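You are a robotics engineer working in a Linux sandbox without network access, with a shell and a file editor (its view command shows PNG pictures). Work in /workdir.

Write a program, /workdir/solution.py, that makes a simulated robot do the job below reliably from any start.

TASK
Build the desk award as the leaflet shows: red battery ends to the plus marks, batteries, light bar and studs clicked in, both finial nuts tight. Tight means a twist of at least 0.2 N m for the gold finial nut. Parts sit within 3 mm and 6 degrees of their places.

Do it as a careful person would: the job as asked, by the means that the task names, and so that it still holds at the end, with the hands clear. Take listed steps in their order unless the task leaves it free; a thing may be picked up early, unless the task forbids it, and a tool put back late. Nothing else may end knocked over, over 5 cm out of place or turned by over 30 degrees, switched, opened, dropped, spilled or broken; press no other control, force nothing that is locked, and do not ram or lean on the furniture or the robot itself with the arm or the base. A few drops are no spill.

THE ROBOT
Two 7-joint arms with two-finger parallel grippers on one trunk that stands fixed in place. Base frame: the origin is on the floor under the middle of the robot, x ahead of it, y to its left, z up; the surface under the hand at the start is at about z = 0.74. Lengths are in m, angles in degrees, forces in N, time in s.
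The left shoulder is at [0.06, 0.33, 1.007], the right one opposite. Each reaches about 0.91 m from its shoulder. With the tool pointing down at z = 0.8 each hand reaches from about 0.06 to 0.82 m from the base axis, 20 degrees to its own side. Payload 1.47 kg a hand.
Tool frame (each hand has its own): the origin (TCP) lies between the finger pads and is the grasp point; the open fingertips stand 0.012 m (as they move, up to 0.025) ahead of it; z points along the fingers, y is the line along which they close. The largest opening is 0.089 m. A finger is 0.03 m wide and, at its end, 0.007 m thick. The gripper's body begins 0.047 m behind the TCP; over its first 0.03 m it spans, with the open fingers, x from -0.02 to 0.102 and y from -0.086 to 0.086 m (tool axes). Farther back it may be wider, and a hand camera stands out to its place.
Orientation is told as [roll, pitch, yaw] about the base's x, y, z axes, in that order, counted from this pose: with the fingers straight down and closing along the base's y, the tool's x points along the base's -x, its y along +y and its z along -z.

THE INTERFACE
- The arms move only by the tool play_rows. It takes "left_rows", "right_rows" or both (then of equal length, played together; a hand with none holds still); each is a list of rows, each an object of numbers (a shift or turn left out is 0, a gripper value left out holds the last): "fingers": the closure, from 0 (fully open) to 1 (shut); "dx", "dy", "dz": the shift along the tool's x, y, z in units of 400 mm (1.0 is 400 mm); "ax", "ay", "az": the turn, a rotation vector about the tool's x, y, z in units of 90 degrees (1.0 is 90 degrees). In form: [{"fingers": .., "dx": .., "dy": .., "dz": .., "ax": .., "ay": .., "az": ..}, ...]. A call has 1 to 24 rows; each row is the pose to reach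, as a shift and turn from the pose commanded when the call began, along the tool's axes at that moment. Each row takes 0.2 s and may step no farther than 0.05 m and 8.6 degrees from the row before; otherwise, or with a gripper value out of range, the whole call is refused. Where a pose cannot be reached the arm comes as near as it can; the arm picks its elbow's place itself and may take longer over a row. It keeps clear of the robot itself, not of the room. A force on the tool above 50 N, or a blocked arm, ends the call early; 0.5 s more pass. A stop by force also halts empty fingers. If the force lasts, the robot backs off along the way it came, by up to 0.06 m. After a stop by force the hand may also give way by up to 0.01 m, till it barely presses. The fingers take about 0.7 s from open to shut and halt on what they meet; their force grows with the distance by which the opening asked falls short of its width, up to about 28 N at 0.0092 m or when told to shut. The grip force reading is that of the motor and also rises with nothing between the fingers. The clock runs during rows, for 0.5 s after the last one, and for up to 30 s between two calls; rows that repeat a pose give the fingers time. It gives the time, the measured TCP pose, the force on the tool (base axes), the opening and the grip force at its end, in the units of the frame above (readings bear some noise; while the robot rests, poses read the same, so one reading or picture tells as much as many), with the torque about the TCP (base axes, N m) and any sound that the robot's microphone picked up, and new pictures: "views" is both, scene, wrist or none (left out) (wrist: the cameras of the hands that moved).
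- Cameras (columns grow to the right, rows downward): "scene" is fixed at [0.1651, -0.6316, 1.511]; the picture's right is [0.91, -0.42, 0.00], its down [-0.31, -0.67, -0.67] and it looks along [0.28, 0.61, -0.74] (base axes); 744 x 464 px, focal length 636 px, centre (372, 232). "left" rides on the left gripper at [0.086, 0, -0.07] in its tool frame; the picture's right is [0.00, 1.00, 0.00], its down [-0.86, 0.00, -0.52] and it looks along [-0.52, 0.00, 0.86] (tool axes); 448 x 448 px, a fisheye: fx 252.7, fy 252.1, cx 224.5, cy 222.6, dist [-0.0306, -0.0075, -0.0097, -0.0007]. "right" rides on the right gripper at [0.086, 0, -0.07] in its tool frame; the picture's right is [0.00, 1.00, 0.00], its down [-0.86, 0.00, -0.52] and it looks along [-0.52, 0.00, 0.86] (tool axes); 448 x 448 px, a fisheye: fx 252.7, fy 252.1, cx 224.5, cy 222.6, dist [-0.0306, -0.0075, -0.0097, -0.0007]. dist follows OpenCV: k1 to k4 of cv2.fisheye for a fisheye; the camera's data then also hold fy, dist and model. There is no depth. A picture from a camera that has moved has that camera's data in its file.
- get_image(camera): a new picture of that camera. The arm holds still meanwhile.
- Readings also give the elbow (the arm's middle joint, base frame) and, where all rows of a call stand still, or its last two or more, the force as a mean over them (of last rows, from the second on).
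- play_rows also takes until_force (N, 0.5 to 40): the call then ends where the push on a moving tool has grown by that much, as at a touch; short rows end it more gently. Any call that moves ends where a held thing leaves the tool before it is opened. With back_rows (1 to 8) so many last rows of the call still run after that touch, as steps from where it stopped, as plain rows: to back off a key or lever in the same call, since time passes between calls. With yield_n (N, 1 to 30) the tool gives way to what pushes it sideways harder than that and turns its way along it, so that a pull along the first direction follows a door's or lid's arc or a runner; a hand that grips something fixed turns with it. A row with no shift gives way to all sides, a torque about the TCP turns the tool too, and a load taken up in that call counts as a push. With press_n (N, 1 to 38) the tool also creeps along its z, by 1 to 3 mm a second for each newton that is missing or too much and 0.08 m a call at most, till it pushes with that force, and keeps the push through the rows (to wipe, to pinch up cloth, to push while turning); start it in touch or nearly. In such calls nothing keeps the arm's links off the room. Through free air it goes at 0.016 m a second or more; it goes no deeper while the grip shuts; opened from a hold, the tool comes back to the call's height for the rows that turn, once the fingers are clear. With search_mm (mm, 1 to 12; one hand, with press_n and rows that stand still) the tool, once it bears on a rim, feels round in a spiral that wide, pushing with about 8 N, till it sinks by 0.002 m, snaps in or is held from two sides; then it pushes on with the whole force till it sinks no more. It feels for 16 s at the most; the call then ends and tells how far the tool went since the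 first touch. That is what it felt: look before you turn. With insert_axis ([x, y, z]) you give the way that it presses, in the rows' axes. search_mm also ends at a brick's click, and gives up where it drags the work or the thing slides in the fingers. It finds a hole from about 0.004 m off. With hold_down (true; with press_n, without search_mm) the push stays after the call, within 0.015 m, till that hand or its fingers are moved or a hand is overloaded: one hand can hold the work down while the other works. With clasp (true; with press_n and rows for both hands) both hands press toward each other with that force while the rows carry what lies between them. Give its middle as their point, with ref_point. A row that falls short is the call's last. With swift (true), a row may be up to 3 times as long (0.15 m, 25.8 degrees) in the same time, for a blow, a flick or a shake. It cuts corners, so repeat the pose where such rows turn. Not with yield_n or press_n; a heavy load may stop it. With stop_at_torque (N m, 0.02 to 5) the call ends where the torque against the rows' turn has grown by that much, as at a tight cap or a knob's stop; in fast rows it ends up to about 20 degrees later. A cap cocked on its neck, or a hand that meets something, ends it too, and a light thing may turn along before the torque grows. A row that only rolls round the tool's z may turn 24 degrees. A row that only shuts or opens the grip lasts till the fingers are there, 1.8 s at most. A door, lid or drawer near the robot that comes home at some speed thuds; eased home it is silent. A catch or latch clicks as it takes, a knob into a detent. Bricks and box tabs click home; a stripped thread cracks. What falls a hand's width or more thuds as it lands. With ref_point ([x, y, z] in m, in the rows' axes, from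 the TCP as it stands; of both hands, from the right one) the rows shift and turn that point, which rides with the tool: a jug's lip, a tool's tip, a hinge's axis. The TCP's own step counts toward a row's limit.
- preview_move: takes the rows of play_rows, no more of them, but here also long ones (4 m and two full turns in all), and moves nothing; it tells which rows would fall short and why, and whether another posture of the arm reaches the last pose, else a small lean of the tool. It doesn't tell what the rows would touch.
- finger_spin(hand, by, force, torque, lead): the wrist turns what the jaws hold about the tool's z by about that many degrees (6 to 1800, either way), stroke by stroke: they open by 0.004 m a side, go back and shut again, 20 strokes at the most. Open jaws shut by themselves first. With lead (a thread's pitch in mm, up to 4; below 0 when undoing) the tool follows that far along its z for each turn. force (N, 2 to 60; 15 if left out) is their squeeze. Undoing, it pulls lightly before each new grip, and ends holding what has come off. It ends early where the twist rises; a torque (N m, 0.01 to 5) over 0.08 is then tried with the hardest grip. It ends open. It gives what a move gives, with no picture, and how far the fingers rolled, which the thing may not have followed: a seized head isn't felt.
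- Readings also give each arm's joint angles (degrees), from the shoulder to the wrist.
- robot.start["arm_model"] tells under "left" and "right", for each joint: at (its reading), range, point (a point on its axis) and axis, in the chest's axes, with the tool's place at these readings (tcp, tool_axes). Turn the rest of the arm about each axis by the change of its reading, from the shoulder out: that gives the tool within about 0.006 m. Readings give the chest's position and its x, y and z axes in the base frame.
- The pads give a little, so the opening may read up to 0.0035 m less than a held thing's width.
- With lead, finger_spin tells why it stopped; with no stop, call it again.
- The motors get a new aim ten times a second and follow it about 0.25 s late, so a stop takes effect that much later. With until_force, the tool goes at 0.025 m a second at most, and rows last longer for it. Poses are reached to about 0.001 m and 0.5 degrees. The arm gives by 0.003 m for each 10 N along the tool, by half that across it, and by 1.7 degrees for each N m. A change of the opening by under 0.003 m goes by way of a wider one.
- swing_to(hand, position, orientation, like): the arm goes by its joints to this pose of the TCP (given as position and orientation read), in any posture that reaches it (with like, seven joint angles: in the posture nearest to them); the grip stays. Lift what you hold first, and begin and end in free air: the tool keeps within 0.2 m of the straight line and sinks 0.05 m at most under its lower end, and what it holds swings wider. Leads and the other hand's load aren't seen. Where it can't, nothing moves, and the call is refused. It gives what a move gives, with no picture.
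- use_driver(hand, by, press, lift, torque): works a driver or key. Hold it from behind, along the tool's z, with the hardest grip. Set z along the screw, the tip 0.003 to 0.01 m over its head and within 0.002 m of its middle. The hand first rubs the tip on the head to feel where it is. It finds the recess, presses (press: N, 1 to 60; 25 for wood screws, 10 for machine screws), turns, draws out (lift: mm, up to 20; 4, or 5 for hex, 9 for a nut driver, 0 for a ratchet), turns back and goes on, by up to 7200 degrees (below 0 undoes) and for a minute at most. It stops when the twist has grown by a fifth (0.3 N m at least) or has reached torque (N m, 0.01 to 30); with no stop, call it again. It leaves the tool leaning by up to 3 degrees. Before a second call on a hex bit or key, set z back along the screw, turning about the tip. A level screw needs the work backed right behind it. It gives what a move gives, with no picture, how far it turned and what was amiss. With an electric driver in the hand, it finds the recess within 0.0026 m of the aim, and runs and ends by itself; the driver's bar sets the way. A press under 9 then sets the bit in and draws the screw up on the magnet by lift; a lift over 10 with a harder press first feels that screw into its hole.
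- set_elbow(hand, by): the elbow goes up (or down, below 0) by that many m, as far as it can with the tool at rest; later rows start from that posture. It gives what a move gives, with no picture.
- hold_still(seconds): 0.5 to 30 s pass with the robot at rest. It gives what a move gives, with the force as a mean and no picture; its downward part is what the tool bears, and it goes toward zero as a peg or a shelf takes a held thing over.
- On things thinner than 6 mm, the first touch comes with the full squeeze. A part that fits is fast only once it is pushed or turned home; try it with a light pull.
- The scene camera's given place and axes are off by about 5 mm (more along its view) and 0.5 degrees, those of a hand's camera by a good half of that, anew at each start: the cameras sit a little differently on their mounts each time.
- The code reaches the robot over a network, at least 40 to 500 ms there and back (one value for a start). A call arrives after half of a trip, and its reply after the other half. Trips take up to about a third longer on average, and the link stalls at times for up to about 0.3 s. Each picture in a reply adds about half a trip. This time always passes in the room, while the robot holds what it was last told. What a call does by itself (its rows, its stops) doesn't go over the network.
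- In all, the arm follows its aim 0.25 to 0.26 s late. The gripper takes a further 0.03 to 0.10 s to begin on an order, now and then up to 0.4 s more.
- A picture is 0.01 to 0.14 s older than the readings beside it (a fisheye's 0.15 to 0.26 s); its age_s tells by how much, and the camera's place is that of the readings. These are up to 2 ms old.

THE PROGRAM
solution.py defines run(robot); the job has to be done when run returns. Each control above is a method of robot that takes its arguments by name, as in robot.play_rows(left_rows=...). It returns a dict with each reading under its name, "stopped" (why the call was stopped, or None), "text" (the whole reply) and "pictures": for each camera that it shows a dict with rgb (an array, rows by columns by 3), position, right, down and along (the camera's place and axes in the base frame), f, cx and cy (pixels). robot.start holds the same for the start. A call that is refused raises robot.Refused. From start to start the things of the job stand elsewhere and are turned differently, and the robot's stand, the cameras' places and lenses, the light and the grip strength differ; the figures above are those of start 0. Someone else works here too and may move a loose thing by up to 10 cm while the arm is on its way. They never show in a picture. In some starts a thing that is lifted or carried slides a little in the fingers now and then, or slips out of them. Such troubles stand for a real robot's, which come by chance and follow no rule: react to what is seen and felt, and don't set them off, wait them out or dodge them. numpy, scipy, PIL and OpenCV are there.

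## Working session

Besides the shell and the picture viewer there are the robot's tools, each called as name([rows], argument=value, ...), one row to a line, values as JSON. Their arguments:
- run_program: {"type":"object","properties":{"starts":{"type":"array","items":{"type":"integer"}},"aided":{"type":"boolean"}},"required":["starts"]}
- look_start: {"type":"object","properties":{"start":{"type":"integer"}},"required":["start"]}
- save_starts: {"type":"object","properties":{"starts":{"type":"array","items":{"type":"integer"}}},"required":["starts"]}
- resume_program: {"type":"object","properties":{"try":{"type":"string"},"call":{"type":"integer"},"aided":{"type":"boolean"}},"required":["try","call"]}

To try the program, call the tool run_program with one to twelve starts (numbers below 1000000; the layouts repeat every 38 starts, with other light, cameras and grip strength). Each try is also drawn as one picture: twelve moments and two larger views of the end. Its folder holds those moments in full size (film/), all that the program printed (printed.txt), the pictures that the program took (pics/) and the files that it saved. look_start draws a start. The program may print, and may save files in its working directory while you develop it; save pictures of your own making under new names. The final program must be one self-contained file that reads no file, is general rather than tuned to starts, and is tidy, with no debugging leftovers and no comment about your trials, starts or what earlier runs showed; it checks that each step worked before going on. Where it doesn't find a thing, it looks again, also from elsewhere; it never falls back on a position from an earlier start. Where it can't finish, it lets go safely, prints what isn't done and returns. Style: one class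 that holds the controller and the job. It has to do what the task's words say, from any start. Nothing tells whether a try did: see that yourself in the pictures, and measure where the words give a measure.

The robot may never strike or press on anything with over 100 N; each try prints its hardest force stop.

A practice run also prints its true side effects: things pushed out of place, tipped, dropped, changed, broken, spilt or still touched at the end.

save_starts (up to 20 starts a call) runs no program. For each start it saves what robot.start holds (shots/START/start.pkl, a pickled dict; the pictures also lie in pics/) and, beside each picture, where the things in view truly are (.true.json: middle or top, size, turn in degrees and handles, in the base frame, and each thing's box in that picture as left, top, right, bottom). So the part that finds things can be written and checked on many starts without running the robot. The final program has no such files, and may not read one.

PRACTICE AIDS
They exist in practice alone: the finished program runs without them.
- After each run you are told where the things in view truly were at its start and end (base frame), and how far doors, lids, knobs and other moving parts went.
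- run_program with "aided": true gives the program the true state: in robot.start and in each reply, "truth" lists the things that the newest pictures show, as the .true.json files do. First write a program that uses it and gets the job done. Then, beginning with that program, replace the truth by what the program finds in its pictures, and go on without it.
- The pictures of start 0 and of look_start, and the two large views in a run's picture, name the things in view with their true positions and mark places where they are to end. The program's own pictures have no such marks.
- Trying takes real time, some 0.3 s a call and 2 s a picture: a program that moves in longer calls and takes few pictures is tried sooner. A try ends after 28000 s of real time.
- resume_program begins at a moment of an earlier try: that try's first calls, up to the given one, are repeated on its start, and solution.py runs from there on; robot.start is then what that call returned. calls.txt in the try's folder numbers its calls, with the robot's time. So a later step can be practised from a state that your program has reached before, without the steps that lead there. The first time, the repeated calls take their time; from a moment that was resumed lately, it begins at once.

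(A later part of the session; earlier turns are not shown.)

```bash
cd /workdir; cat src/a_pict.py src/b_motion.py
```

```text
# ---------------------------------------------------------------- pictures

def project(view, points):
    """The pixels at which a fisheye picture shows the points."""
    pose = view.pose.astype(points.dtype)
    x, y, z = pose[:3, :3].T @ (points.reshape(-1, 3) - pose[:3, 3]).T
    off_axis = np.sqrt(x * x + y * y) + 1e-9
    angle = np.minimum(np.arctan2(off_axis, z), 1.3)
    scale = angle * np.polyval(np.array([*view.bend[::-1], 1], points.dtype), angle * angle) / off_axis
    pixels = [float(view.centre[k]) + float(view.focal[k]) * scale * across for k, across in enumerate((x, y))]
    return np.stack(pixels, -1).reshape(*points.shape[:-1], 2)


def sight_lines(view, pixels):
    flat = (pixels - view.centre) / view.focal
    angle = bent = length(flat)
    for _ in range(5):
        angle = bent / np.polyval([*view.bend[::-1], 1], angle * angle)
    return np.column_stack([unit(flat) * np.sin(angle)[:, None], np.cos(angle)]) @ view.pose[:3, :3].T


def in_picture(view, pixels):
    return (length(pixels - view.centre) < 240) & (pixels.min(-1) > 3) & (pixels.max(-1) < len(view.rgb) - 4)


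def sample(picture, pixels):
    flat = np.clip(pixels.reshape(-1, 2), 0, len(picture) - 1.001)
    (x, y), (u, v) = flat.astype(int).T, (flat % 1).T[..., None]
    values = (picture[y, x] * (1 - u) + picture[y, x + 1] * u) * (1 - v) + (picture[y + 1, x] * (1 - u) + picture[y + 1, x + 1] * u) * v
    return values.reshape(*pixels.shape[:-1], -1)


def hidden(things, points, eye):
    """Which of the points lie behind one of the things, seen from the eye."""
    def passage(block):
        near, far = (ends @ block.planes[:, :3].T + block.planes[:, 3] for ends in (starts, end))
        cut = near / (near - far + 1e-9)
        return np.where(near > far, cut, 0).max(1).clip(0), np.where(near < far, cut, 1).min(1).clip(None, 1)

    behind, lines = np.zeros(len(points), bool), unit(points - eye)
    for thing in things:
        middle = carry(thing.pose, thing.solid.bounds.mean(0)) - eye
        close = middle @ middle - np.maximum(lines @ middle, 0) ** 2 < np.sum(np.diff(thing.solid.bounds, axis=0) ** 2) / 4
        close = np.flatnonzero(close & ~behind)
        if len(close):
            starts, end = carry(inverse(thing.pose), points[close]), carry(inverse(thing.pose), eye)
            hollows = [passage(hollow) for hollow in thing.solid.hollows]
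            for enter, leave in map(passage, thing.solid.blocks):
                air = sum((np.minimum(leave, until) - np.maximum(enter, since)).clip(0) for since, until in hollows)
                behind[close] |= leave - enter - air > 0.002
    return behind


@functools.lru_cache(128)
def hand_solid(opening):
    """The parts of a hand that its own camera can see."""
    blocks = [box(*(corners * (1, side, 1)).T, DARK) for corners in hand_boxes(opening)[:7] for side in (1, -1)]
    return SimpleNamespace(blocks=blocks, hollows=[], bounds=np.array([(-40, -95, -150), (40, 95, 25)]))


def own_hand(view):
    return SimpleNamespace(pose=view.tool, solid=hand_solid(round(view.opening)))


def visible_edges(view, thing, others):
    """The numbers of the points on the edges of a thing that a picture should show."""
    solid, eye = thing.solid, view.pose[:3, 3]
    facing = np.einsum('nkj,nj->nk', solid.sides, carry(inverse(thing.pose), eye) - solid.edge) > 0
    points = carry(thing.pose, solid.edge + 0.4 * solid.outward)
    shown = np.flatnonzero((~solid.rounded | (facing[:, 0] != facing[:, 1])) & in_picture(view, project(view, points)))
    return shown[~hidden([own_hand(view), thing, *others], points[shown], eye)]


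def edge_matches(view, thing, shown, reach):
    """For each edge point: where it is, how it moves across its edge in the picture, the miss there and its weight."""
    points = carry(thing.pose, thing.solid.edge[shown])
    pixels = project(view, points)
    slopes = np.stack([project(view, points + 0.1 * axis) - pixels for axis in (X, Y, Z)], -1) / 0.1
    along = unit(np.einsum('nij,nj->ni', slopes, thing.solid.tangent[shown] @ thing.pose[:3, :3].T))
    across = along[:, ::-1] * (-1, 1)
    offsets = np.arange(-reach - 1, reach + 1.1, 0.5)
    strip = pixels[:, None] + offsets[:, None] * across[:, None]
    profile = sum(sample(view.smooth, strip + side * along[:, None]) for side in (-0.8, 0.8)) / 2
    strength, offsets = length(profile[:, 2:] - profile[:, :-2]), offsets[2:-2]
    peaks = strength[:, 1:-1] * (strength[:, 1:-1] >= np.maximum(strength[:, :-2], strength[:, 2:]))
    merit = np.sqrt(peaks) * np.exp(-(offsets / reach) ** 2)
    best, rows = merit.argmax(1), np.arange(len(points))
    before, top, after = (strength[rows, best + k] for k in range(3))
    miss = offsets[best] + 0.5 * np.clip(0.5 * (before - after) / (before - 2 * top + after - 1e-6), -1, 1)
    weight = np.clip((peaks[rows, best] - 3) / 12, 0, 1)
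    return points, np.einsum('ni,nij->nj', across, slopes), miss, weight


def robust_step(rows, miss, weight, scale, stiffness, pull):
    """Least squares that heeds outliers little, drawn by a prior of this stiffness toward the pull."""
    step = np.zeros(rows.shape[1])
    for spread in (3, 2, 1.5, 1, 1):
        trust = weight / (1 + ((miss - rows @ step) / (scale * spread)) ** 2) ** 2 / scale ** 2
        step = np.linalg.solve((rows.T * trust) @ rows + stiffness, (rows.T * trust) @ miss + stiffness @ pull)
    return step


FAR = 9999

# A pixel has a colour where all of its forms in (log red/green, log blue/green, brightness, 1) are positive.
HUES = {GREEN: [(-17.6, -5.9, -0.9, -3.2), (-2.1, -7.3, 0.5, 1.3)],
        RED: [(13.6, 8.4, 0.2, -2.3)],
        BLUE: [(4.1, 22.1, -0.3, -3.8)],
        GOLD: [(7.0, -8.1, 0.9, 0.3), (-17.8, -12.0, -1.1, -1.4)],
        MAPLE: [(-9.7, -26.5, 0.3, -1.9), (9.0, 12.9, -0.2, 3.4), (6.6, -3.0, 1.1, 0.7)],
        WALNUT: [(33.8, 27.1, -1.1, -1.5), (-12.4, -7.3, -0.5, 3.1), (12.4, -6.3, 1.6, 1.9)],
        WHITE: [(11.0, -8.5, 7.9, -0.5), (-15.9, 6.5, 4.3, -3.0)]}


def tints(smooth):
    red, green, blue = np.log(smooth + 12).transpose(2, 0, 1)
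    return np.stack([red - green, blue - green, (red + green + blue) / 3 - 5], -1)


def mat_tint(views):
    """The commonest tan in the pictures of one camera, which tells that camera's colour cast."""
    pixels = np.vstack([tints(view.smooth[20:260:4, 40:410:4]).reshape(-1, 3) for view in views])
    pixels, tint = pixels[np.abs(pixels[:, 2] - 0.05) < 0.3, :2], np.array([0.11, -0.15])
    for radius in (0.1, 0.08, 0.06, 0.05, 0.05):
        tint = np.median(pixels[length(pixels - tint) < radius], axis=0)
    return tint


def covered(view, thing):
    """The pixels (as flat numbers) on which a thing lies or nearly, and roughly how far off it is there."""
    depth = np.full(view.rgb.shape[:2], FAR, np.uint16)
    rims = [carry(thing.pose, block.rim) for block in thing.solid.blocks]
    for distance, k in sorted(((length(rim - view.pose[:3, 3]).mean(), k) for k, rim in enumerate(rims)), reverse=True):
        pixels = project(view, rims[k]).round().astype(np.int32)
        if in_picture(view, pixels).any():
            cv2.fillConvexPoly(depth, cv2.convexHull(pixels), int(distance))
    depth = cv2.erode(depth, np.ones((5, 5), np.uint8)).ravel()
    return np.flatnonzero(depth < FAR).astype(np.int32), depth[depth < FAR]


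def colour_odds(view, cast):
    """For each colour and pixel, from -100 (it is something else) to 100; 0 in glare and where nothing is seen."""
    tint = tints(view.smooth) - np.float32([*cast, 0])
    odds = np.zeros((STEEL + 1, *tint.shape[:2]), np.int8)
    seen = np.ascontiguousarray(in_picture(view, np.indices(tint.shape[:2]).T))
    seen.ravel()[covered(view, own_hand(view))[0]] = False
    lowest = np.clip(10 * (tint[..., 2] - 0.55), -1, 0)
    for colour, forms in HUES.items():
        values = functools.reduce(np.minimum, [tint @ np.float32(form[:3]) + form[3] for form in forms])
        odds[colour] = 100 * seen * np.clip(values, lowest, 1)
    return odds.reshape(len(odds), -1)


def backing(solid, poses, clues, count):
    """For each picture and pose: the pixels for the solid there less those against, all that tell, and all that it fills."""
    some = solid.outer[np.linspace(0, len(solid.outer) - 1, min(count, len(solid.outer))).astype(int)]
    poses, colours = poses.astype(np.float32), solid.colours[some]
    points = carry(poses, solid.skin[some]).astype(np.float32)
    normals = solid.normals[some].astype(np.float32) @ poses[:, :3, :3].transpose(0, 2, 1)
    telling = (colours != STEEL) & ((colours != WHITE) | (normals[..., 2] > 0.5))
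    tally = np.zeros((3, len(clues), len(poses)))
    for k, (view, odds, depth) in enumerate(clues):
        near = np.flatnonzero(length(project(view, poses[:, :3, 3]) - view.centre) < 262)
        toward = view.pose[:3, 3].astype(np.float32) - points[near]
        distance = np.sqrt(np.einsum('pni,pni->pn', toward, toward))
        size = np.einsum('pni,pni->pn', normals[near], toward).clip(0) / (distance * distance * distance)
        size *= telling[near] * np.float32(solid.area * view.focal[0] ** 2 / len(some))
        pixels = (project(view, points[near]) + 0.5).astype(np.int32).clip(0, len(view.rgb) - 1)
        pixels = pixels[..., 1] * len(view.rgb) + pixels[..., 0]
        votes = odds[colours, pixels]
        votes[(votes < 0) & (distance > depth[pixels])] = 0
        votes = votes * size / 100
        tally[:, k, near] = votes.sum(1), np.abs(votes).sum(1), size.sum(1)
    return tally

class AwardBuilder:
    """Finds the parts, plans the grips and builds the award; a setback is raised as RuntimeError."""

    def __init__(self, robot):
        self.robot = robot
        self.state = robot.start
        self.kit = kit()
        self.base = SimpleNamespace(name='base', solid=award_base(), pose=None)
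        self.tray, self.leaflet = tray(), leaflet()
        self.loose, self.placed, self.spots = [], [], []
        self.held = dict.fromkeys(HANDS)
        self.mount = {hand: np.zeros(6) for hand in HANDS}
        self.cast = dict.fromkeys(HANDS)
        self.random = np.random.default_rng(0)
        self.grips = {name: self.list_grips(kind) for name, kind in self.kit.items()}
        self.heard = ''
        self.blame = {}

    # ------------------------------------------------------------ moving

    def call(self, control, **arguments):
        reply = getattr(self.robot, control)(**arguments)
        if 'left_position' in reply:
            self.state = reply
        self.heard += ' %s' % reply.get('heard', '')
        return reply

    def tool(self, hand):
        pose = frame(1000 * np.array(self.state[hand + '_position']))
        turn = Rotation.from_euler('xyz', self.state[hand + '_orientation'], degrees=True)
        pose[:3, :3] = turn.as_matrix() * (-1, 1, -1)
        return pose

    def opening(self, hand):
        return float(np.clip(1000 * self.state[hand + '_grip_width'], 0, WIDEST))

    def play(self, hand, poses, opening=None, stride=45, **options):
        """Takes the tool through the poses along straight lines and returns the last reply."""
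        poses, views = list(poses), options.pop('views', None)
        while poses:
            here = last = self.tool(hand)
            rows = []
            while poses and len(rows) < 24:
                shift, turn = poses[0][:3, 3] - last[:3, 3], turn_of(inverse(last) @ poses[0])
                count = math.ceil(max(length(shift) / stride, length(turn) / 8, 1) - 1e-6)
                last = poses.pop(0) if count == 1 else moved(last @ frame(turn=turn / count), shift / count)
                step = inverse(here) @ last
                values = [*step[:3, 3] / 400, *turn_of(step) / 90]
                rows.append(dict(zip(('dx', 'dy', 'dz', 'ax', 'ay', 'az'), map(float, values))))
                if opening is not None:
                    rows[-1]['fingers'] = float(np.clip(1 - opening / WIDEST, 0, 1))
            if views and not poses:
                options['views'] = views
            reply = self.call('play_rows', **{hand + '_rows': rows}, **options)
            headway = inverse(here) @ self.tool(hand)
            if reply['stopped'] or poses and length(headway[:3, 3]) + length(turn_of(headway)) < 1:
                break
        return reply

    def go(self, hand, poses, opening=None, **options):
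        """Plays a move through free air and makes sure that it has arrived."""
        reply = self.play(hand, poses, opening, **options)
        if reply['stopped']:
            raise RuntimeError(reply['stopped'])
        miss = inverse(self.tool(hand)) @ poses[-1]
        if length(miss[:3, 3]) > 15 or length(turn_of(miss)) > 5:
            raise RuntimeError('the %s arm falls short' % hand)
        return reply

    def settle(self, hand, target, within=0.35):
        for _ in range(4):
            miss = inverse(self.tool(hand)) @ target
            if np.abs(miss[:3, 3]).max() < within and np.abs(turn_of(miss)).max() < within:
                break
            self.go(hand, [target] * 3, stride=15)

    def twist(self, hand):
        """The heading of the camera, counted from straight away from the shoulder, as the wrist is wound."""
        tool = self.tool(hand)
        joint = SIDE[hand] * self.state[hand + '_joint angles'][6]
        return joint + wrap(heading_and_lean(tool)[0] - bearing(tool[:3, 3] - SHOULDER[hand]) - joint)

    def arc(self, hand, target):
        """Poses from here to the target that go round the shoulder and never wind the wrist past its stop."""
        ends = []
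        for pose in (self.tool(hand), target):
            heading, lean = heading_and_lean(pose)
            out = pose[:3, 3] - SHOULDER[hand]
            ends.append(np.array([length(out[:2]), bearing(out), out[2], wrap(heading - bearing(out)), *lean]))
        ends[0][3] = self.twist(hand)
        change = ends[1] - ends[0]
        distance = math.hypot(change[0], math.radians(change[1]) * max(ends[0][0], ends[1][0]))
        count = math.ceil(max(distance / 40, (abs(change[1] + change[3]) + length(change[4:])) / 7.5, 1))
        return [tool_pose(SHOULDER[hand] + carry(frame(turn=around_z * Z), (radius, 0, z)), around_z + twist, lean)
                for radius, around_z, z, twist, *lean in np.linspace(*ends, count + 1)]

    def outline(self, hand, opening=None):
        """Points on the hand and on what it holds, in the tool's frame."""
        now, load = round(self.opening(hand)), self.held[hand]
        then = now if opening is None else round(opening)
        points = hand_points(max(now, then), min(now, then))
        return np.vstack([points, carry(load.grip, load.solid.cloud)]) if load else points

    def travel(self, hand, target, opening=None, **options):
        """Goes to the target over whatever stands in the way, rising and sinking upright at the ends."""
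        relief, points, way = self.relief()[-1:], self.outline(hand, opening), self.arc(hand, target)
        needed = np.array([pose[2, 3] - min(0, leeway(relief, carry(pose, points))[0]) for pose in way])
        apart = np.abs(np.subtract.outer(range(len(way)), range(len(way))))
        heights = (needed - 22 * np.maximum(apart - (len(way) > 3), 0)).max(1)
        over = [moved(pose, (height - pose[2, 3]) * Z) for pose, height in zip(way, heights)]
        if heights[0] > way[0][2, 3] + 1:
            over.insert(0, over[0])
        if heights[-1] > target[2, 3] + 1:
            drop = heights[-1] - target[2, 3]
            over += [moved(target, rest * Z) for rest in np.linspace(drop, 0, math.ceil(drop / 25) + 1)]
        return self.go(hand, over[1:] + [target] * 3, opening, **options)

    def park(self, hand):
        rest = tool_pose((310, 500 * SIDE[hand], 1030), 0)
        if length(self.tool(hand)[:3, 3] - rest[:3, 3]) > 40:
            self.travel(hand, rest)

    def use(self, hand):
        """Gets the other arm out of this one's way."""
        self.park(HANDS[hand == 'left'])
```

```bash
cd /workdir; cat src/c_plan.py src/d_look.py src/e_see.py
```

```text
    # ------------------------------------------------------------ planning

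    def ground(self, points):
        """The height of the table, the mat or the base under the points."""
        x, y = (points[..., k] - self.base.pose[k, 3] for k in (0, 1))
        on_mat = (x > MAT[0][0]) & (x < MAT[0][1]) & (y > MAT[1][0]) & (y < MAT[1][1])
        return np.where((np.abs(x) < 56) & (np.abs(y) < 111), BASE_TOP, np.where(on_mat, MAT_TOP, TABLE_TOP))

    def relief(self, left_out=None):
        """Height maps of the bench (1 mm cells, in tenths of a mm), with all things grown by each of the margins."""
        layers = np.empty((len(MARGINS), *MAP_SIZE), np.uint16)
        if self.base.pose is None:
            layers[:, :560], layers[:, 560:] = 9400, 10200
            return layers

        def paint(heights, corners, height):
            cells = (corners[:, :2] - MAP_CORNER)[:, ::-1]
            cv2.fillConvexPoly(heights, cv2.convexHull(np.round(8 * cells).astype(np.int32)), int(10 * height), shift=3)

        def patch(xs, ys):
            return carry(self.base.pose, [(x, y, 0) for x in xs for y in ys])

        floor, heights = np.full(MAP_SIZE, 10 * TABLE_TOP, np.uint16), np.zeros(MAP_SIZE, np.uint16)
        paint(floor, patch(*MAT), MAT_TOP)
        for x in range(0, LEAFLET.run, 3):
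            paint(heights, patch((LEAFLET.foot + x, LEAFLET.foot + LEAFLET.run + 30), LEAFLET.ys),
                  MAT_TOP + (x + 3) * LEAFLET.rise / LEAFLET.run)
        paint(heights, carry(self.base.pose, self.base.solid.blocks[0].corners), BASE_TOP)
        paint(heights, patch(around(-26, 62), (-100, 100)), BASE_TOP - 21)
        blocks = [carry(self.base.pose, block.corners) for block in self.tray.blocks + self.base.solid.blocks[2:]]
        blocks += [carry(thing.pose, block.corners) for thing in self.loose + self.placed if thing is not left_out
                   for block in thing.solid.blocks]
        for corners in sorted(blocks, key=lambda corners: corners[:, 2].max()):
            paint(heights, corners, corners[:, 2].max())
        for layer, margin in zip(layers, MARGINS):
            grown = cv2.dilate(heights, np.ones((2 * margin - 1,) * 2, np.uint8))
            layer[:] = cv2.max(cv2.add(grown, 10 * int(margin) - 5), cv2.add(floor, 8 if margin < 10 else 140))
        return layers

    @staticmethod
    def list_grips(kind):
        """Every tool pose, in the part's frame, with which the part can be held."""
        grips = []
        for way in kind.pinches:
            down = -Z if abs(way.axis[2]) < 0.5 else Y
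            for angle in list(range(-180, 180, 15)) + [-8, 8]:
                approach = carry(frame(turn=angle * way.axis), down)
                askew = abs((angle + 45) % 90 - 45)
                for closing in (way.axis, -way.axis):
                    turned = np.eye(4)
                    turned[:3, :3] = np.stack([np.cross(closing, approach), closing, approach], 1)
                    grips += [
                        (moved(turned, spot + turned[:3, :3] @ (aside, 0, bite - tip_reach(way.width))), way.width,
                         way.fitting and abs(angle) <= kind.tilts and not (aside and kind.centred),
                         0.3 * i + 0.9 * k + abs(aside) / (10 if askew > 10 else 5) + askew / 45)
                        for i, spot in enumerate(way.spots) for k, bite in enumerate(way.bites) if bite > 1.2 or askew < 10
                        for aside in (0, -7, 7, -11, 11)]
        poses, widths, fitting, costs = map(np.array, zip(*grips))
        return SimpleNamespace(poses=poses, widths=widths, fitting=fitting, costs=costs)

    @staticmethod
    def strain(hand, tools):
        """How awkward these tool poses are for an arm; infinite where it cannot take them."""
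        along = tools[..., :3, 2]
        flange = tools[..., :3, 3] - 247 * along - SHOULDER[hand]
        forearm = flange - 200 * Z
        ahead = unit(forearm - np.sum(forearm * along, -1, keepdims=True) * along)
        reach = length(flange - 76 * ahead)
        twist = np.degrees(np.arccos(np.clip(np.sum(ahead * tools[..., :3, 0], -1), -1, 1)))
        bend = np.sum(unit(forearm) * along, -1)
        across = length(flange[..., :2] + (0, 2 * SHOULDER[hand][1]))
        cost = ((np.maximum(twist - 90, 0) / 30) ** 2 + twist / 400 + np.maximum(reach - 610, 0) / 15
                + np.maximum(170 - reach, 0) / 25 + np.maximum(bend - 0.85, 0) * 30 + np.maximum(290 - across, 0) / 20)
        return np.where((reach > 641) | (reach < 100) | (twist > 138) | (flange[..., 0] < 40) | (across < 220), np.inf, cost)

    @staticmethod
    def crowding(stop, tool, width):
        """The cost of the nearest obstacle as the hand comes and goes at a stop, and the opening to use there."""
        best = (np.inf, None)
        for penalty, spare in ((0, 18), (0.7, 12), (2, 7)) if stop.picking else ((0, 9), (0.7, 5)):
            opening = min(round(width + spare), round(WIDEST))
            points = carry(tool, hand_points(opening, round(width)))
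            clear = leeway(stop.relief[:3], points) > 0
            if clear[0] and stop.loose and slant(-tool[:3, 2]) > 5:
                clear &= leeway(stop.relief[:3], np.vstack([points - back * tool[:3, 2] for back in (20, 45)])) > 0
            best = min(best, (penalty + (np.inf, 3, 0.8, 0)[clear.sum()], opening), key=lambda option: option[0])
            if best[0] <= penalty + 0.7:
                break
        return best

    @staticmethod
    def stop(poses, relief, costs=0, picking=False, loose=True, above=45):
        """A place where a part is taken or let go: the poses that it may have there and what stands near."""
        return SimpleNamespace(poses=np.array(poses), relief=relief, costs=costs, picking=picking, loose=loose, above=above)

    def rough_costs(self, hand, stop, grips, widths):
        """The least that each grip can cost with each pose of a stop."""
        tilt = slant(-np.einsum('sij,gj->gsi', stop.poses[:, :3, :3], grips[:, :3, 2]))
        cost = np.full(tilt.shape, np.inf)
        for width in np.unique(widths):
            pairs = np.argwhere((tilt < 66) & (widths == width)[:, None])
            for first in range(0, len(pairs), 2000):
                g, s = pairs[first:first + 2000].T
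                tools = stop.poses[s] @ grips[g]
                strain = np.maximum(self.strain(hand, tools), self.strain(hand, moved(tools, stop.above * Z)))
                near = np.flatnonzero(np.isfinite(strain))
                points = carry(tools[near], hand_points(round(width + 5), round(width), True))
                near = near[leeway(stop.relief[:1], points)[0] > 0]
                cost[g[near], s[near]] = strain[near] + (tilt[g[near], s[near]] / (28 if stop.loose else 18)) ** 2
        return cost + stop.costs

    def choose(self, hand, part, stops, limit=30, allowed=True):
        """The cheapest grip that works at all the stops, with the part's pose and the opening at each, or None."""
        grips = self.grips[part.name]
        usable, costs = np.flatnonzero((grips.fitting | all(stop.loose for stop in stops)) & allowed), []
        for stop in stops:
            cost = self.rough_costs(hand, stop, grips.poses[usable], grips.widths[usable])
            kept = np.isfinite(cost).any(1)
            usable, costs = usable[kept], [each[kept] for each in costs + [cost]]
        own = (grips.costs + self.blame.get((hand, part.name), 0))[usable]
        hopes, best, patience = own + sum(cost.min(1) for cost in costs), None, 300
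        for g in np.argsort(hopes):
            if hopes[g] > limit or patience <= 0:
                break
            patience -= 12 if best else 1
            plan = SimpleNamespace(hand=hand, part=part, stops=stops, grip=grips.poses[usable[g]], cost=own[g],
                                   width=grips.widths[usable[g]], poses=[], openings=[], which=[])
            if gap(hand_boxes(plan.width + 2), plan.grip, part.solid.cloud) < 0.3:
                continue
            for stop, cost in zip(stops, costs):
                least, opening, which = np.inf, None, 0
                for s in np.argsort(cost[g])[:12]:
                    if cost[g, s] < least - 0.3 and plan.cost < limit:
                        extra, width = self.crowding(stop, stop.poses[s] @ plan.grip, plan.width)
                        if cost[g, s] + extra < least:
                            least, opening, which = cost[g, s] + extra, width, s
                plan.cost += least
                plan.poses.append(stop.poses[which])
                plan.openings.append(opening)
                plan.which.append(which)
            if plan.cost < limit:
                best, limit = plan, plan.cost - 0.2
        return best

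    def source(self, part, relief, pose=None):
        pose = part.pose if pose is None else pose
        return self.stop([pose @ twin for twin in self.kit[part.name].alike], relief, picking=True)

    def seat(self, step, relief):
        """The stop at a part's place in the award."""
        kind = self.kit[step[0]]
        poses = [self.goal(step) @ twin @ frame(turn=roll * X) for twin in kind.alike for roll in kind.rolls]
        return self.stop(poses, relief, loose=False, above=self.entry(step) + 14)

    def goal(self, step):
        """A part's place, shifted as the part that carries it was found to be."""
        goal = self.base.pose @ frame(step[1], step[2] * Z)
        for part in self.placed:
            if (step[0], part.name) in (('stud', 'cover'), ('crest', 'beam')):
                goal[:2, 3] += part.pose[:2, 3] - self.goal(part.step)[:2, 3]
        return goal

    def entry(self, step):
        """How far above its place a part first meets what guides it there."""
        bottom = step[1][2] + self.kit[step[0]].solid.bounds[0, 2]
        mouth = {'battery': -3, 'cover': 0, 'stud': 18, 'light bar': 0, 'pillar': 137, 'beam': 137, 'crest': 129, 'nut': 137}
        return mouth.get(step[0], 115) - bottom

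    def resting_poses(self, part, turned, relief):
        """Poses in which the part, turned so, can be set down on free and level spots between the arms."""
        room = 2 * cv2.distanceTransform((relief[0, ::2, ::2] < 10 * MAT_TOP + 15).astype(np.uint8), cv2.DIST_L2, 5)
        spots = np.array([(x, y, 0.0) for x in range(250, 600, 14) for y in range(-420, 421, 14)])
        poses = []
        for yaw in range(0, 360, 30):
            turn = frame(turn=yaw * Z) @ turned
            corners = carry(turn, part.solid.corners)
            places = spots[:, None] + carry(turn, part.solid.skin[::len(part.solid.skin) // 40])
            cells = ((places[..., :2] - MAP_CORNER) / 2).astype(int)
            space = room[cells[..., 0], cells[..., 1]].min(1)
            rim = spots[:, None] + [corners.min(0) - 10, corners.max(0) + 10]
            heights = self.ground(rim)
            good = (heights[:, 0] == heights[:, 1]) & (space > 14) & (rim[:, 0, 0] > self.base.pose[0, 3] - 235)
            merit = np.minimum(space, 50) - np.abs(spots[:, 1]) / 12 - np.abs(spots[:, 0] - 350) / 15
            for _ in range(4):
                if good.any():
                    best = np.flatnonzero(good)[merit[good].argmax()]
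                    poses.append(moved(turn, spots[best] + (heights[best, 0] - corners[:, 2].min()) * Z))
                    good &= length(spots - spots[best]) > 90
        return np.array(poses)

    def plan_relay(self, step, part):
        """A plan that sets the part down upright where one of the arms can then take it to its place."""
        relief = self.relief(part)
        source, seat = self.source(part, relief), self.seat(step, relief)
        rests, plans = self.resting_poses(part, frame(), relief), []
        for second in HANDS:
            if len(rests) == 0 or not self.choose(second, part, [seat]):
                continue
            out = rests[:, :3, 3] - SHOULDER[second]
            costs = self.strain(second, np.array([tool_pose(rest[:3, 3] + 80 * Z, bearing(o)) for rest, o in zip(rests, out)]))
            for first in HANDS:
                for _ in range(4):
                    plan = self.choose(first, part, [source, self.stop(rests, relief, costs)])
                    onward = plan and self.choose(second, part, [self.source(part, relief, plan.poses[1]), seat])
                    if onward:
                        plan.cost += onward.cost + 3
                        plans.append(plan)
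                    if not plan or onward and onward.cost < 6:
                        break
                    costs = np.where(np.arange(len(costs)) == plan.which[1], np.inf, costs)
        return plans

    def plan(self, step, parts):
        """How to go on with a step: fit one of the parts at once, or first set it down where that can be done."""
        plans = []
        for part in parts:
            relief = self.relief(part)
            stops = [self.source(part, relief), self.seat(step, relief)]
            plans += filter(None, [self.choose(hand, part, stops) for hand in HANDS])
        for part in parts:
            if min((plan.cost for plan in plans), default=np.inf) > 11:
                plans += self.plan_relay(step, part)
        return min(plans, key=lambda plan: plan.cost, default=None)

    # ------------------------------------------------------------ taking pictures

    def view_of(self, hand, reply):
        picture = reply['pictures'][hand]
        u, _, vt = np.linalg.svd(np.array([picture['right'], picture['down'], picture['along']], float).T)
        pose = frame(1000 * np.array(picture['position']))
        pose[:3, :3] = u @ vt
        rgb = np.array(picture['rgb'], np.uint8)
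        view = SimpleNamespace(
            hand=hand, rgb=rgb, smooth=cv2.GaussianBlur(rgb.astype(np.float32), (0, 0), 0.6), odds=None, masks={},
            nominal=pose, tool=self.tool(hand), opening=self.opening(hand), focal=np.array([picture['f'], picture['fy']]),
            centre=np.array([picture['cx'], picture['cy']]) - 0.5, bend=np.array(picture['dist']))
        self.aim([view])
        return view

    def look(self, hand, pose=None, opening=None):
        """A picture of the hand's camera, from this tool pose or from where the hand stands."""
        if pose is None:
            return self.view_of(hand, self.go(hand, [self.tool(hand)] * 2, views='wrist'))
        return self.view_of(hand, self.travel(hand, pose, opening, views='wrist'))

    @staticmethod
    def camera_at(position, heading, pitch=0):
        """The tool pose that has its camera at this place; at a pitch of 31 the camera looks straight down."""
        tool = tool_pose((0, 0, 0), heading) @ frame(turn=pitch * Y)
        return moved(tool, position - carry(tool, CAMERA))

    def raised(self, hand, tool, relief, opening=None):
        """The pose, lifted as far as it takes to keep hand and load well clear of everything."""
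        return moved(tool, -min(0, leeway(relief[-1:], carry(tool, self.outline(hand, opening)))[0]) * Z)

    def survey_views(self, hand):
        self.use(hand)
        side = SIDE[hand]
        return [self.look(hand, self.camera_at(np.array([x, y * side, 1090]), heading * side, pitch), WIDEST)
                for x, y, heading, pitch in ((300, 470, 90, 5), (390, 400, 0, 10), (520, 380, 0, 22), (510, 130, 0, 22), (370, 130, 0, 15))]

    def base_views(self, hand):
        """Pictures of the base from three sides and two heights, which show how the camera sits on the hand."""
        self.use(hand)
        middle, relief, views = self.base.pose[:3, 3], self.relief(), []
        outward = bearing(middle - SHOULDER[hand])
        for heading, height, back in ((outward - 105, 1030, 50), (0, 915, 20), (outward + 105, 1030, 50)):
            for nearer in range(0, 200, 20):
                place = middle + carry(frame(turn=heading * Z), back * X) - carry(frame(turn=outward * Z), nearer * X)
                tool = self.raised(hand, self.camera_at(np.array([*place[:2], height]), heading), relief)
                if self.strain(hand, tool) < 3:
                    views.append(self.look(hand, tool))
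                    break
        return views

    def close_views(self, hand, tool, opening):
        """Two pictures of what lies at a tool pose: one from the side of the way in, one from just short of it."""
        relief = self.relief()
        hover = self.raised(hand, tool @ frame(-45 * Z), relief, opening)
        level = frame(turn=heading_and_lean(tool)[0] * Z)
        asides = [self.raised(hand, moved(hover, carry(level, shift)), relief, opening)
                  for shift in ((-50, 75, 15), (-50, -75, 15), (0, 85, 15), (0, -85, 15), (-70, 0, 10), (40, 50, 25), (40, -50, 25))]
        aside = min(enumerate(asides), key=lambda pair: pair[0] / 4 + pair[1][2, 3] / 30 + self.strain(hand, pair[1]))[1]
        return [self.look(hand, pose, opening) for pose in (aside, hover)]


    def views_over(self, spot):
        """Pictures of a spot and its surroundings from three sides."""
        hand = HANDS[int(spot[1] < 0)]
        self.use(hand)
        relief, views = self.relief(), []
        for around_z in (0, 120, 240):
            place = np.clip(spot + carry(frame(turn=around_z * Z), 75 * X), (300, -560, 1010), (700, 560, 1010))
            outward = bearing(place - SHOULDER[hand])
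            tools = [self.raised(hand, self.camera_at(place, outward + twist, 15), relief, WIDEST) for twist in (0, -50, 50)]
            tool = min(tools, key=lambda tool: self.strain(hand, tool) + carry(inverse(tool), spot)[0] / -100)
            if np.isfinite(self.strain(hand, tool)):
                views.append(self.look(hand, tool, WIDEST))
        return views

    # ------------------------------------------------------------ measuring

    def aim(self, views):
        for view in views:
            view.pose = view.nominal @ frame(*self.mount[view.hand].reshape(2, 3))

    def scenery(self, left_out=None):
        fixed = [SimpleNamespace(name='fixture', solid=solid, pose=self.base.pose) for solid in (self.tray, self.leaflet)]
        return [thing for thing in [self.base] + fixed + self.placed + self.loose if thing is not left_out]

    def is_placed(self, part):
        return any(part is other for other in self.placed)

    def clues(self, views, solid, things):
        """For each picture: its colour odds for a solid, less what known things account for, and how far off those are."""
        clues, own = [], list(set(solid.colours) - {STEEL})
        for view in views:
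            if view.odds is None:
                view.odds = colour_odds(view, self.cast[view.hand])
            odds, depth = view.odds.copy(), np.full(view.odds.shape[1], FAR, np.uint16)
            odds[own] = np.maximum(odds[own], odds[own + [WHITE] * (GOLD in own)].max(0).clip(None, 0))
            for thing in things:
                key = id(thing.solid), thing.pose.tobytes()
                if key not in view.masks:
                    view.masks[key] = covered(view, thing)
                pixels, distances = view.masks[key]
                depth[pixels] = np.minimum(depth[pixels], distances)
                passes_for_gold = thing.name == 'pillar' or thing.name == 'cover' and not self.is_placed(thing)
                for colour in set(own) & {*thing.solid.colours, *[GOLD] * passes_for_gold}:
                    odds[colour, pixels] = odds[colour, pixels].clip(None, 0)
            clues.append((view, odds, depth))
        return clues

    def fit_edges(self, thing, views, spread, reaches=(4, 3, 2, 1.5, 1.5), axes=np.eye(3), prior=None,
                  instead_of=None, mounts=False):
        """Moves a thing till its edges lie on those in the pictures, and returns the share of them that do.

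        The spread tells how far it is likely to be off along and about the axes; with mounts, the cameras' seats are fitted too.
        """
        prior, others = thing.pose if prior is None else prior, self.scenery(instead_of or thing)
        thing.fit = thing.support = 0
        stiffness = np.diag(np.array([*spread, *[2, 2, 4, 0.2, 0.2, 0.2] * 2] if mounts else spread, float) ** -2)
        for number, reach in enumerate(reaches):
            if number % 2 == 0:
                shown = [visible_edges(view, thing, others) for view in views]
            rows, misses, weights = [], [], []
            for view, edges in zip(views, shown):
                if len(edges) > 4:
                    points, slope, miss, weight = edge_matches(view, thing, edges, reach)
                    levers = [np.hstack([slope @ turn, np.radians(np.cross(points - pivot, slope)) @ turn])
                              for turn, pivot in ((axes, thing.pose[:3, 3]), (view.pose[:3, :3], view.pose[:3, 3]))]
                    rows.append(np.hstack([levers[0]] + [-levers[1] * (hand == view.hand) for hand in HANDS if mounts]))
                    misses.append(miss)
                    weights.append(weight)
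            if not rows:
                return 0.0
            rows, misses, weights = np.vstack(rows), np.hstack(misses), np.hstack(weights)
            pull = [(prior - thing.pose)[:3, 3] @ axes, turn_of(prior @ inverse(thing.pose)) @ axes]
            pull += [-self.mount[hand] for hand in HANDS if mounts]
            step = robust_step(rows, misses, weights / 8, 0.2 + reach / 4, stiffness, np.hstack(pull))
            thing.pose = moved(frame(thing.pose[:3, 3], axes @ step[3:6]) @ moved(thing.pose, -thing.pose[:3, 3]), axes @ step[:3])
            if mounts:
                self.mount = {hand: self.mount[hand] + change for hand, change in zip(HANDS, step[6:].reshape(2, 6))}
                self.aim(views)
        found = weights * (np.abs(misses - rows @ step) < 0.9)
        thing.fit, thing.support = found.mean(), np.sum(found - 0.45)
        return thing.fit
```

```bash
cd /workdir; cat src/f_find.py src/g_hold.py
```

```text
    # ------------------------------------------------------------ finding things

    def climb(self, poses, merit, jolt, spreads):
        """Betters the best of the poses by ever smaller random jolts and returns the winner with its merit."""
        merits = merit(poses, 50)
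        order = np.argsort(-merits)[:300]
        cells = np.column_stack([poses[order, :2, 3] / 30, np.abs(poses[order, 2, :3]) * 0.8, poses[order, :2, 0] * 1.4]).round()
        poses = poses[order[np.sort(np.unique(cells, axis=0, return_index=True)[1])]]
        for number, spread in enumerate(spreads):
            lines = poses[:max(1, round(14 * 0.68 ** number))]
            brood = np.repeat(lines[:, None], 40 if number < 3 else 60, 1)
            brood[:, 1:] = jolt(brood[:, 1:].reshape(-1, 4, 4), spread).reshape(len(lines), -1, 4, 4)
            merits = merit(brood.reshape(-1, 4, 4), 60 + 25 * number).reshape(len(lines), -1)
            poses = brood[range(len(lines)), merits.argmax(1)][np.argsort(-merits.max(1))]
        return poses[0], merits.max()

    def jolted(self, poses, solid, spread, freedom):
        """The poses, shifted and turned at random along some of the free axes, their points moving by about the spread."""
        noise = self.random.normal(0, spread, (len(poses), 6)) * (self.random.random((len(poses), 6)) < freedom)
        axes = poses[:, :3, :3]
        levers = np.sqrt(np.sum(np.diff(solid.bounds, axis=0) ** 2 * (1 - axes ** 2), -1) / 8)
        jolted = moved(poses, noise[:, :3])
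        jolted[:, :3, :3] = Rotation.from_rotvec(noise[:, 3:] / levers).as_matrix() @ axes
        return jolted

    def resting_height(self, solid, poses):
        """The height of the middle at which the solid, posed so, touches mat, table or base."""
        points = carry(poses, np.vstack([solid.corners, solid.edge[::len(solid.edge) // 50]]))
        return poses[..., 2, 3] + (self.ground(points) - points[..., 2]).max(-1)

    def guesses(self, solid, clues, count, near):
        """Random resting poses of a solid that put it on pixels of its main colour."""
        colour = np.bincount(solid.colours).argmax()
        eyes, lines = [], []
        for view, odds, _ in clues:
            patches = np.uint8(odds[colour] > 50).reshape(len(view.rgb), -1)
            pixels = np.argwhere(cv2.erode(patches, np.ones((3, 3), np.uint8)))[:, ::-1]
            lines.append(sight_lines(view, pixels[::1 + len(pixels) // 2000]))
            eyes.append(np.tile(view.pose[:3, 3], (len(lines[-1]), 1)))
        eyes, lines = np.vstack(eyes), np.vstack(lines)
        hits = eyes + lines * (MAT_TOP + 15 - eyes[:, 2:]) / lines[:, 2:].clip(None, -0.3)
        useful = np.flatnonzero((lines[:, 2] < -0.3) & near(hits, 60))
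        if len(useful) < 20:
            return np.zeros((0, 4, 4))
        _, cells, crowds = np.unique((hits[useful, :2] // 25) @ (1000, 1), return_inverse=True, return_counts=True)
        chances = np.minimum(1, 40 / crowds[cells])
        drawn = self.random.choice(useful, count, p=chances / chances.sum())
        sides = Rotation.from_rotvec(np.outer([0] * 5 + [90, -90, 180], X).tolist() + [90 * Y, -90 * Y], degrees=True)
        turns = Rotation.from_rotvec(np.outer(self.random.uniform(0, 2 * np.pi, count), Z)) * sides[self.random.integers(0, 10, count)]
        poses = np.tile(np.eye(4), (count, 1, 1))
        poses[:, :3, :3] = turns.as_matrix()
        spots = turns.apply(solid.skin[self.random.choice(np.flatnonzero(solid.colours == colour), count)])
        heights = MAT_TOP - 2 - carry(poses, solid.corners)[..., 2].min(1) + spots[:, 2]
        poses[:, :3, 3] = eyes[drawn] + lines[drawn] * ((heights - eyes[drawn, 2]) / lines[drawn, 2])[:, None] - spots
        poses[:, 2, 3] = self.resting_height(solid, poses)
        return poses

    def search(self, name, views, old=None):
        """The likeliest place of a part in the pictures, anywhere or close to where it was known to be, or None."""
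        solid = self.kit[name].solid
        clues = self.clues(views, solid, self.scenery(old))

        def near(points, slack=0):
            x, y = (points[..., k] - self.base.pose[k, 3] for k in (0, 1))
            on_bench = (x > -265) & (x < 300) & (y > -580) & (y < 460)
            return on_bench & (length((points - old.pose[:3, 3])[..., :2]) < 22 + slack) if old else on_bench

        def merit(poses, points):
            lying = np.abs(poses[:, 2, :3]).argmax(1)
            lift = poses[:, 2, 3] - self.ground(poses[:, :3, 3]) - np.diff(solid.bounds, axis=0)[0, lying] / 2
            likely = np.exp(-0.015 * lift.clip(0)) * np.interp(poses[:, 2, 2], (-1, 0, 0.7), (0.8, 0.95, 1))
            backed, _, filled = np.sum(backing(solid, poses, clues, points), 1)
            return backed / np.sqrt(filled + 50) * np.where(backed > 0, likely, 1) - 1e3 * ~near(poses[:, :3, 3])

        def jolt(poses, spread):
            lift = (poses[:, 2, 3] - self.resting_height(solid, poses)) * self.random.integers(0, 2, len(poses))
            poses = self.jolted(poses, solid, spread, (0.7, 0.7, 0, 0.3, 0.3, 0.6))
            lift += self.random.normal(0, spread, len(poses)) * (self.random.random(len(poses)) < 0.15)
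            poses[:, 2, 3] = self.resting_height(solid, poses) + lift.clip(0)
            return poses

        poses = self.guesses(solid, clues, 1500 if old else 4000, near)
        if len(poses) == 0:
            return None
        pose = self.climb(poses, merit, jolt, (7, 5, 4, 3, 2.5, 2, 1.5, 1.2, 1, 0.7))[0]
        trials = self.variants(name, pose, views, old)
        kept = len(trials)
        trials += self.variants(name, old.pose, views, old) if old else []
        poses = np.array([trial.pose for trial in trials])
        backed, told, filled = backing(solid, poses, clues, 600)
        colour = 200 * backed.sum(0) / np.sqrt((filled.sum(0) + 10) * (filled.sum(0).max() + 10))
        best = np.argmax([trial.support + colour[k] + 10 * poses[k, 2, 2] + 22 * (k == kept) for k, trial in enumerate(trials)])
        find = trials[best]
        find.merit, find.least = merit(poses[best, None], 400)[0], np.min((backed + 10)[:, best] / (told + 20)[:, best])
        find.share = np.sort(backed[:, best] / (filled[:, best] + 10))[-2:].mean()
        return find

    def variants(self, name, pose, views, old):
        """Fits of a part's edges from near a pose, set level if that fits as well, in each way that fills the same room."""
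        def fitted(start, spread, reaches):
            trial = SimpleNamespace(name=name, solid=solid, pose=start, spread=spread)
            self.fit_edges(trial, views, spread, reaches, instead_of=old)
            return trial

        solid = self.kit[name].solid
        views = [view for view in views if length(project(view, pose[:3, 3]) - view.centre) < 280]
        best = fitted(pose, (3, 3, 2, 6, 6, 6), (3, 2.5, 2, 1.5))
        up = best.pose[2, :3]
        axis = np.abs(up).argmax()
        level = best.pose @ frame(turn=turn_between(np.eye(3)[axis] * np.sign(up[axis]), up))
        level[2, 3] = self.resting_height(solid, level)
        corners = carry(level, solid.corners)
        apart = np.abs(corners - carry(best.pose, solid.corners))[:, 2].max()
        if apart < 10:
            flat = fitted(level, (3, 3, 0.15, 0.1, 0.1, 5), (4, 3, 2, 1.5))
            steady = corners[:, 2].min() < self.ground(level[:3, 3]) + 1
            if flat.fit > best.fit - steady * (0.3 if apart < 4 else 0.1):
                best = flat
        return [fitted(best.pose @ guise, best.spread, (2, 1.5)) for guise in self.kit[name].guises]

    def missing(self):
        """The kinds of part of which fewer are known than the award needs."""
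        known = [part.name for part in self.loose + self.placed + [load for load in self.held.values() if load]]
        return [name for name in self.kit if known.count(name) < sum(step[0] == name for step in STEPS)]

    def gather(self, views):
        """Searches the pictures for the missing parts; where two claim the same spot, the better backed one gets it."""
        finds = {}
        while True:
            finds.update({name: self.search(name, views) for name in self.missing() if name not in finds})
            sound = [find for find in finds.values() if find and find.share > 0.4 and find.fit > 0.45]
            if not sound:
                return
            best = finds.pop(max(sound, key=lambda find: find.merit * find.fit).name)
            self.loose.append(best)
            room = carry(best.pose, best.solid.edge[::3])
            finds = {name: find for name, find in finds.items()
                     if not find or length(room[:, None] - carry(find.pose, find.solid.edge[::9])).min() > 12}

    def forget(self, part, spot=None):
        """Takes a part off the map; a spot tells where to look for it again."""
        self.loose = [other for other in self.loose if other is not part]
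        self.spots += [] if spot is None else [spot.copy()]

    def review(self, views, wanted=None):
        """Measures the wanted part, and any that the pictures contradict, anew; tells whether all pictures show the wanted one."""
        confirmed = False
        for part in sorted(self.loose, key=lambda part: part is not wanted):
            offsets = [length(project(view, part.pose[:3, 3]) - view.centre) for view in views]
            if min(offsets) < 200 and part is not wanted:
                nearest = [views[np.argmin(offsets)]]
                backed, told, _ = backing(part.solid, part.pose[None], self.clues(nearest, part.solid, self.scenery(part)), 300).sum(1)
                if told[0] < 150 or backed[0] > 0:
                    continue
            elif part is not wanted:
                continue
            find = self.search(part.name, views, part)
            if find and find.share > 0.1 and find.share + find.fit > 0.65:
                part.pose = find.pose
                confirmed |= part is wanted and find.least > 0
            else:
                self.forget(part, part.pose[:3, 3])
        self.gather(views)
        return confirmed

    def find_base(self, views):
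        solid = self.base.solid
        clues = self.clues(views, solid, [])
        poses = np.array([frame((x, y, BASE_TOP)) for x in range(330, 700, 12) for y in range(-220, 260, 12)])
        self.base.pose = self.climb(
            poses, lambda poses, points: backing(solid, poses, clues, 2 * points)[0].sum(0),
            lambda poses, spread: self.jolted(poses, solid, spread, (1, 1, 0, 0, 0, 0.3)), (6, 4, 3, 2, 1.5, 1))[0]
        return self.fit_edges(self.base, views, (10, 10, 0.1, 0.01, 0.01, 2), (6, 5, 4, 3, 2, 1.5), mounts=True)

    # ------------------------------------------------------------ taking and setting down

    def study(self, step):
        """A plan for the step whose part has just been measured from close by."""
        for _ in range(5):
            self.seek(step[0])
            plan = self.plan(step, [part for part in self.loose if part.name == step[0]])
            if not plan:
                raise RuntimeError('no way to take the %s' % step[0])
            self.use(plan.hand)
            views = self.close_views(plan.hand, plan.poses[0] @ plan.grip, plan.openings[0])
            if self.review(views, plan.part) and not (self.spots and self.missing()):
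                relief = self.relief(plan.part)
                stops = [self.source(plan.part, relief), SimpleNamespace(**{**vars(plan.stops[1]), 'relief': relief})]
                plan = self.choose(plan.hand, plan.part, stops, plan.cost + 5)
                if plan:
                    plan.views = views
                    return plan
        raise RuntimeError('the %s is not where it was seen' % step[0])

    def pick(self, plan):
        hand, part, tool = plan.hand, plan.part, plan.poses[0] @ plan.grip
        self.travel(hand, tool @ frame(-25 * Z), plan.openings[0])
        reply = self.play(hand, [tool @ frame(-8 * Z), tool @ frame(-4 * Z), tool], stride=5, until_force=5)
        if reply['stopped'] and carry(inverse(self.tool(hand)), tool[:3, 3])[2] > 3.5:
            raise RuntimeError('the fingers meet something on their way to the %s' % part.name)
        if not reply['stopped']:
            self.settle(hand, tool, 0.6)
        view = self.look(hand)
        part.pose = plan.poses[0]
        if self.shown(part, view) < 0:
            raise RuntimeError('the %s is not between the fingers' % part.name)
        self.fit_edges(part, plan.views + [view], (0.7, 0.7, 0.5, 0.5, 0.5, 1), (3, 2, 1.5))
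        self.play(hand, [self.tool(hand)] * 4, opening=0)
        if not -4 < self.opening(hand) - plan.width < 2.5:
            raise RuntimeError('the fingers have not closed on the %s' % part.name)
        planned, seen = inverse(plan.grip), inverse(self.tool(hand)) @ part.pose
        part.grip = self.slid(planned, *(seen - planned)[[0, 2], 3], turn_of(seen @ plan.grip)[1])
        part.width, self.held[hand] = plan.width, part
        self.forget(part)

    def shown(self, part, view):
        """How well a picture's colours agree with a part, from -1 to 1."""
        clues = self.clues([view], part.solid, self.scenery(part))
        backed, told, _ = backing(part.solid, part.pose[None], clues, 400)[:, 0, 0]
        return backed / (told + 30)

    @staticmethod
    def slid(grip, x, z, turn):
        """A part's pose in the hand after it has slid along the pads and turned on them."""
        return frame(grip[:3, 3] + (x, 0, z), turn * Y) @ moved(grip, -grip[:3, 3])

    def gauge(self, hand, view):
        """Measures in a picture how the held part now sits between the fingers."""
        load, axes = self.held[hand], view.tool[:3, :3]
        if self.opening(hand) < load.width - 4.5:
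            raise RuntimeError('the %s has slipped out' % load.name)
        known, clues = view.tool @ load.grip, self.clues([view], load.solid, self.scenery())

        def merit(poses, points):
            backed, _, filled = backing(load.solid, poses, clues, 2 * points)[:, 0]
            slides = (poses - known)[:, :3, 3] @ axes
            return backed / np.sqrt(filled + 50) * (1 - np.sum((slides / (40, 1, 70)) ** 2, 1))

        def jolt(poses, spread):
            grips, noise = inverse(view.tool) @ poses, self.random.normal(0, spread, (len(poses), 3))
            return view.tool @ np.array([self.slid(grip, *slide) for grip, slide in zip(grips, noise * (1, 1.5, 1.5))])

        likeliest = self.climb(jolt(np.tile(known, (300, 1, 1)), 3), merit, jolt, (1.2, 0.6))[0]
        firm, slipped = (SimpleNamespace(solid=load.solid, pose=pose) for pose in (known, likeliest))
        self.fit_edges(firm, [view], (0.4, 0.3, 0.4, 0.3, 0.7, 0.3), (3, 2, 1.5), axes)
        self.fit_edges(slipped, [view], (2, 0.3, 4, 0.3, 4, 0.3), (4, 3, 2, 1.5), axes, prior=known)
        seen = inverse(view.tool) @ (slipped if slipped.fit > firm.fit + 0.1 else firm).pose
        load.trials = firm, slipped, likeliest, known
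        load.grip = self.slid(load.grip, *(seen - load.grip)[[0, 2], 3], turn_of(seen @ inverse(load.grip))[1])

    def hover(self, hand, pose, height):
        """Brings the held part over a pose and measures its seat in the hand there."""
        self.gauge(hand, self.look(hand, moved(pose, height * Z) @ inverse(self.held[hand].grip)))

    def height_over(self, hand, pose):
        return (self.tool(hand) @ self.held[hand].grip - pose)[2, 3]

    def sink(self, hand, pose, edges=(0,), force=5):
        """Lowers the held part till it touches or is past a pose, slowly near the heights where it may meet an edge."""
        here, poses = self.tool(hand), []
        start = height = self.height_over(hand, pose)
        while height > -4:
            height -= 2 if min(abs(height - 2 - edge) for edge in edges) < 5 else 5
            poses.append(moved(here, (height - start) * Z))
        if poses:
            self.play(hand, poses, until_force=force)

    def let_go(self, hand, opening):
        """Opens the hand and returns the part, posed where it was held."""
        part, self.held[hand] = self.held[hand], None
        part.pose = self.tool(hand) @ part.grip
        self.loose.append(part)
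        self.play(hand, [self.tool(hand)] * 4, opening)
        return part

    def back_off(self, hand, distance=45, **options):
        """Draws the empty hand back along its fingers."""
        return self.play(hand, [self.tool(hand) @ frame(-distance * Z)] * 3, stride=12, **options)

    def set_down(self, hand, pose, opening):
        self.hover(hand, pose, 25)
        self.settle(hand, moved(pose, 7 * Z) @ inverse(self.held[hand].grip), 0.6)
        self.sink(hand, pose, force=3)
        self.let_go(hand, opening)
        self.back_off(hand)
```

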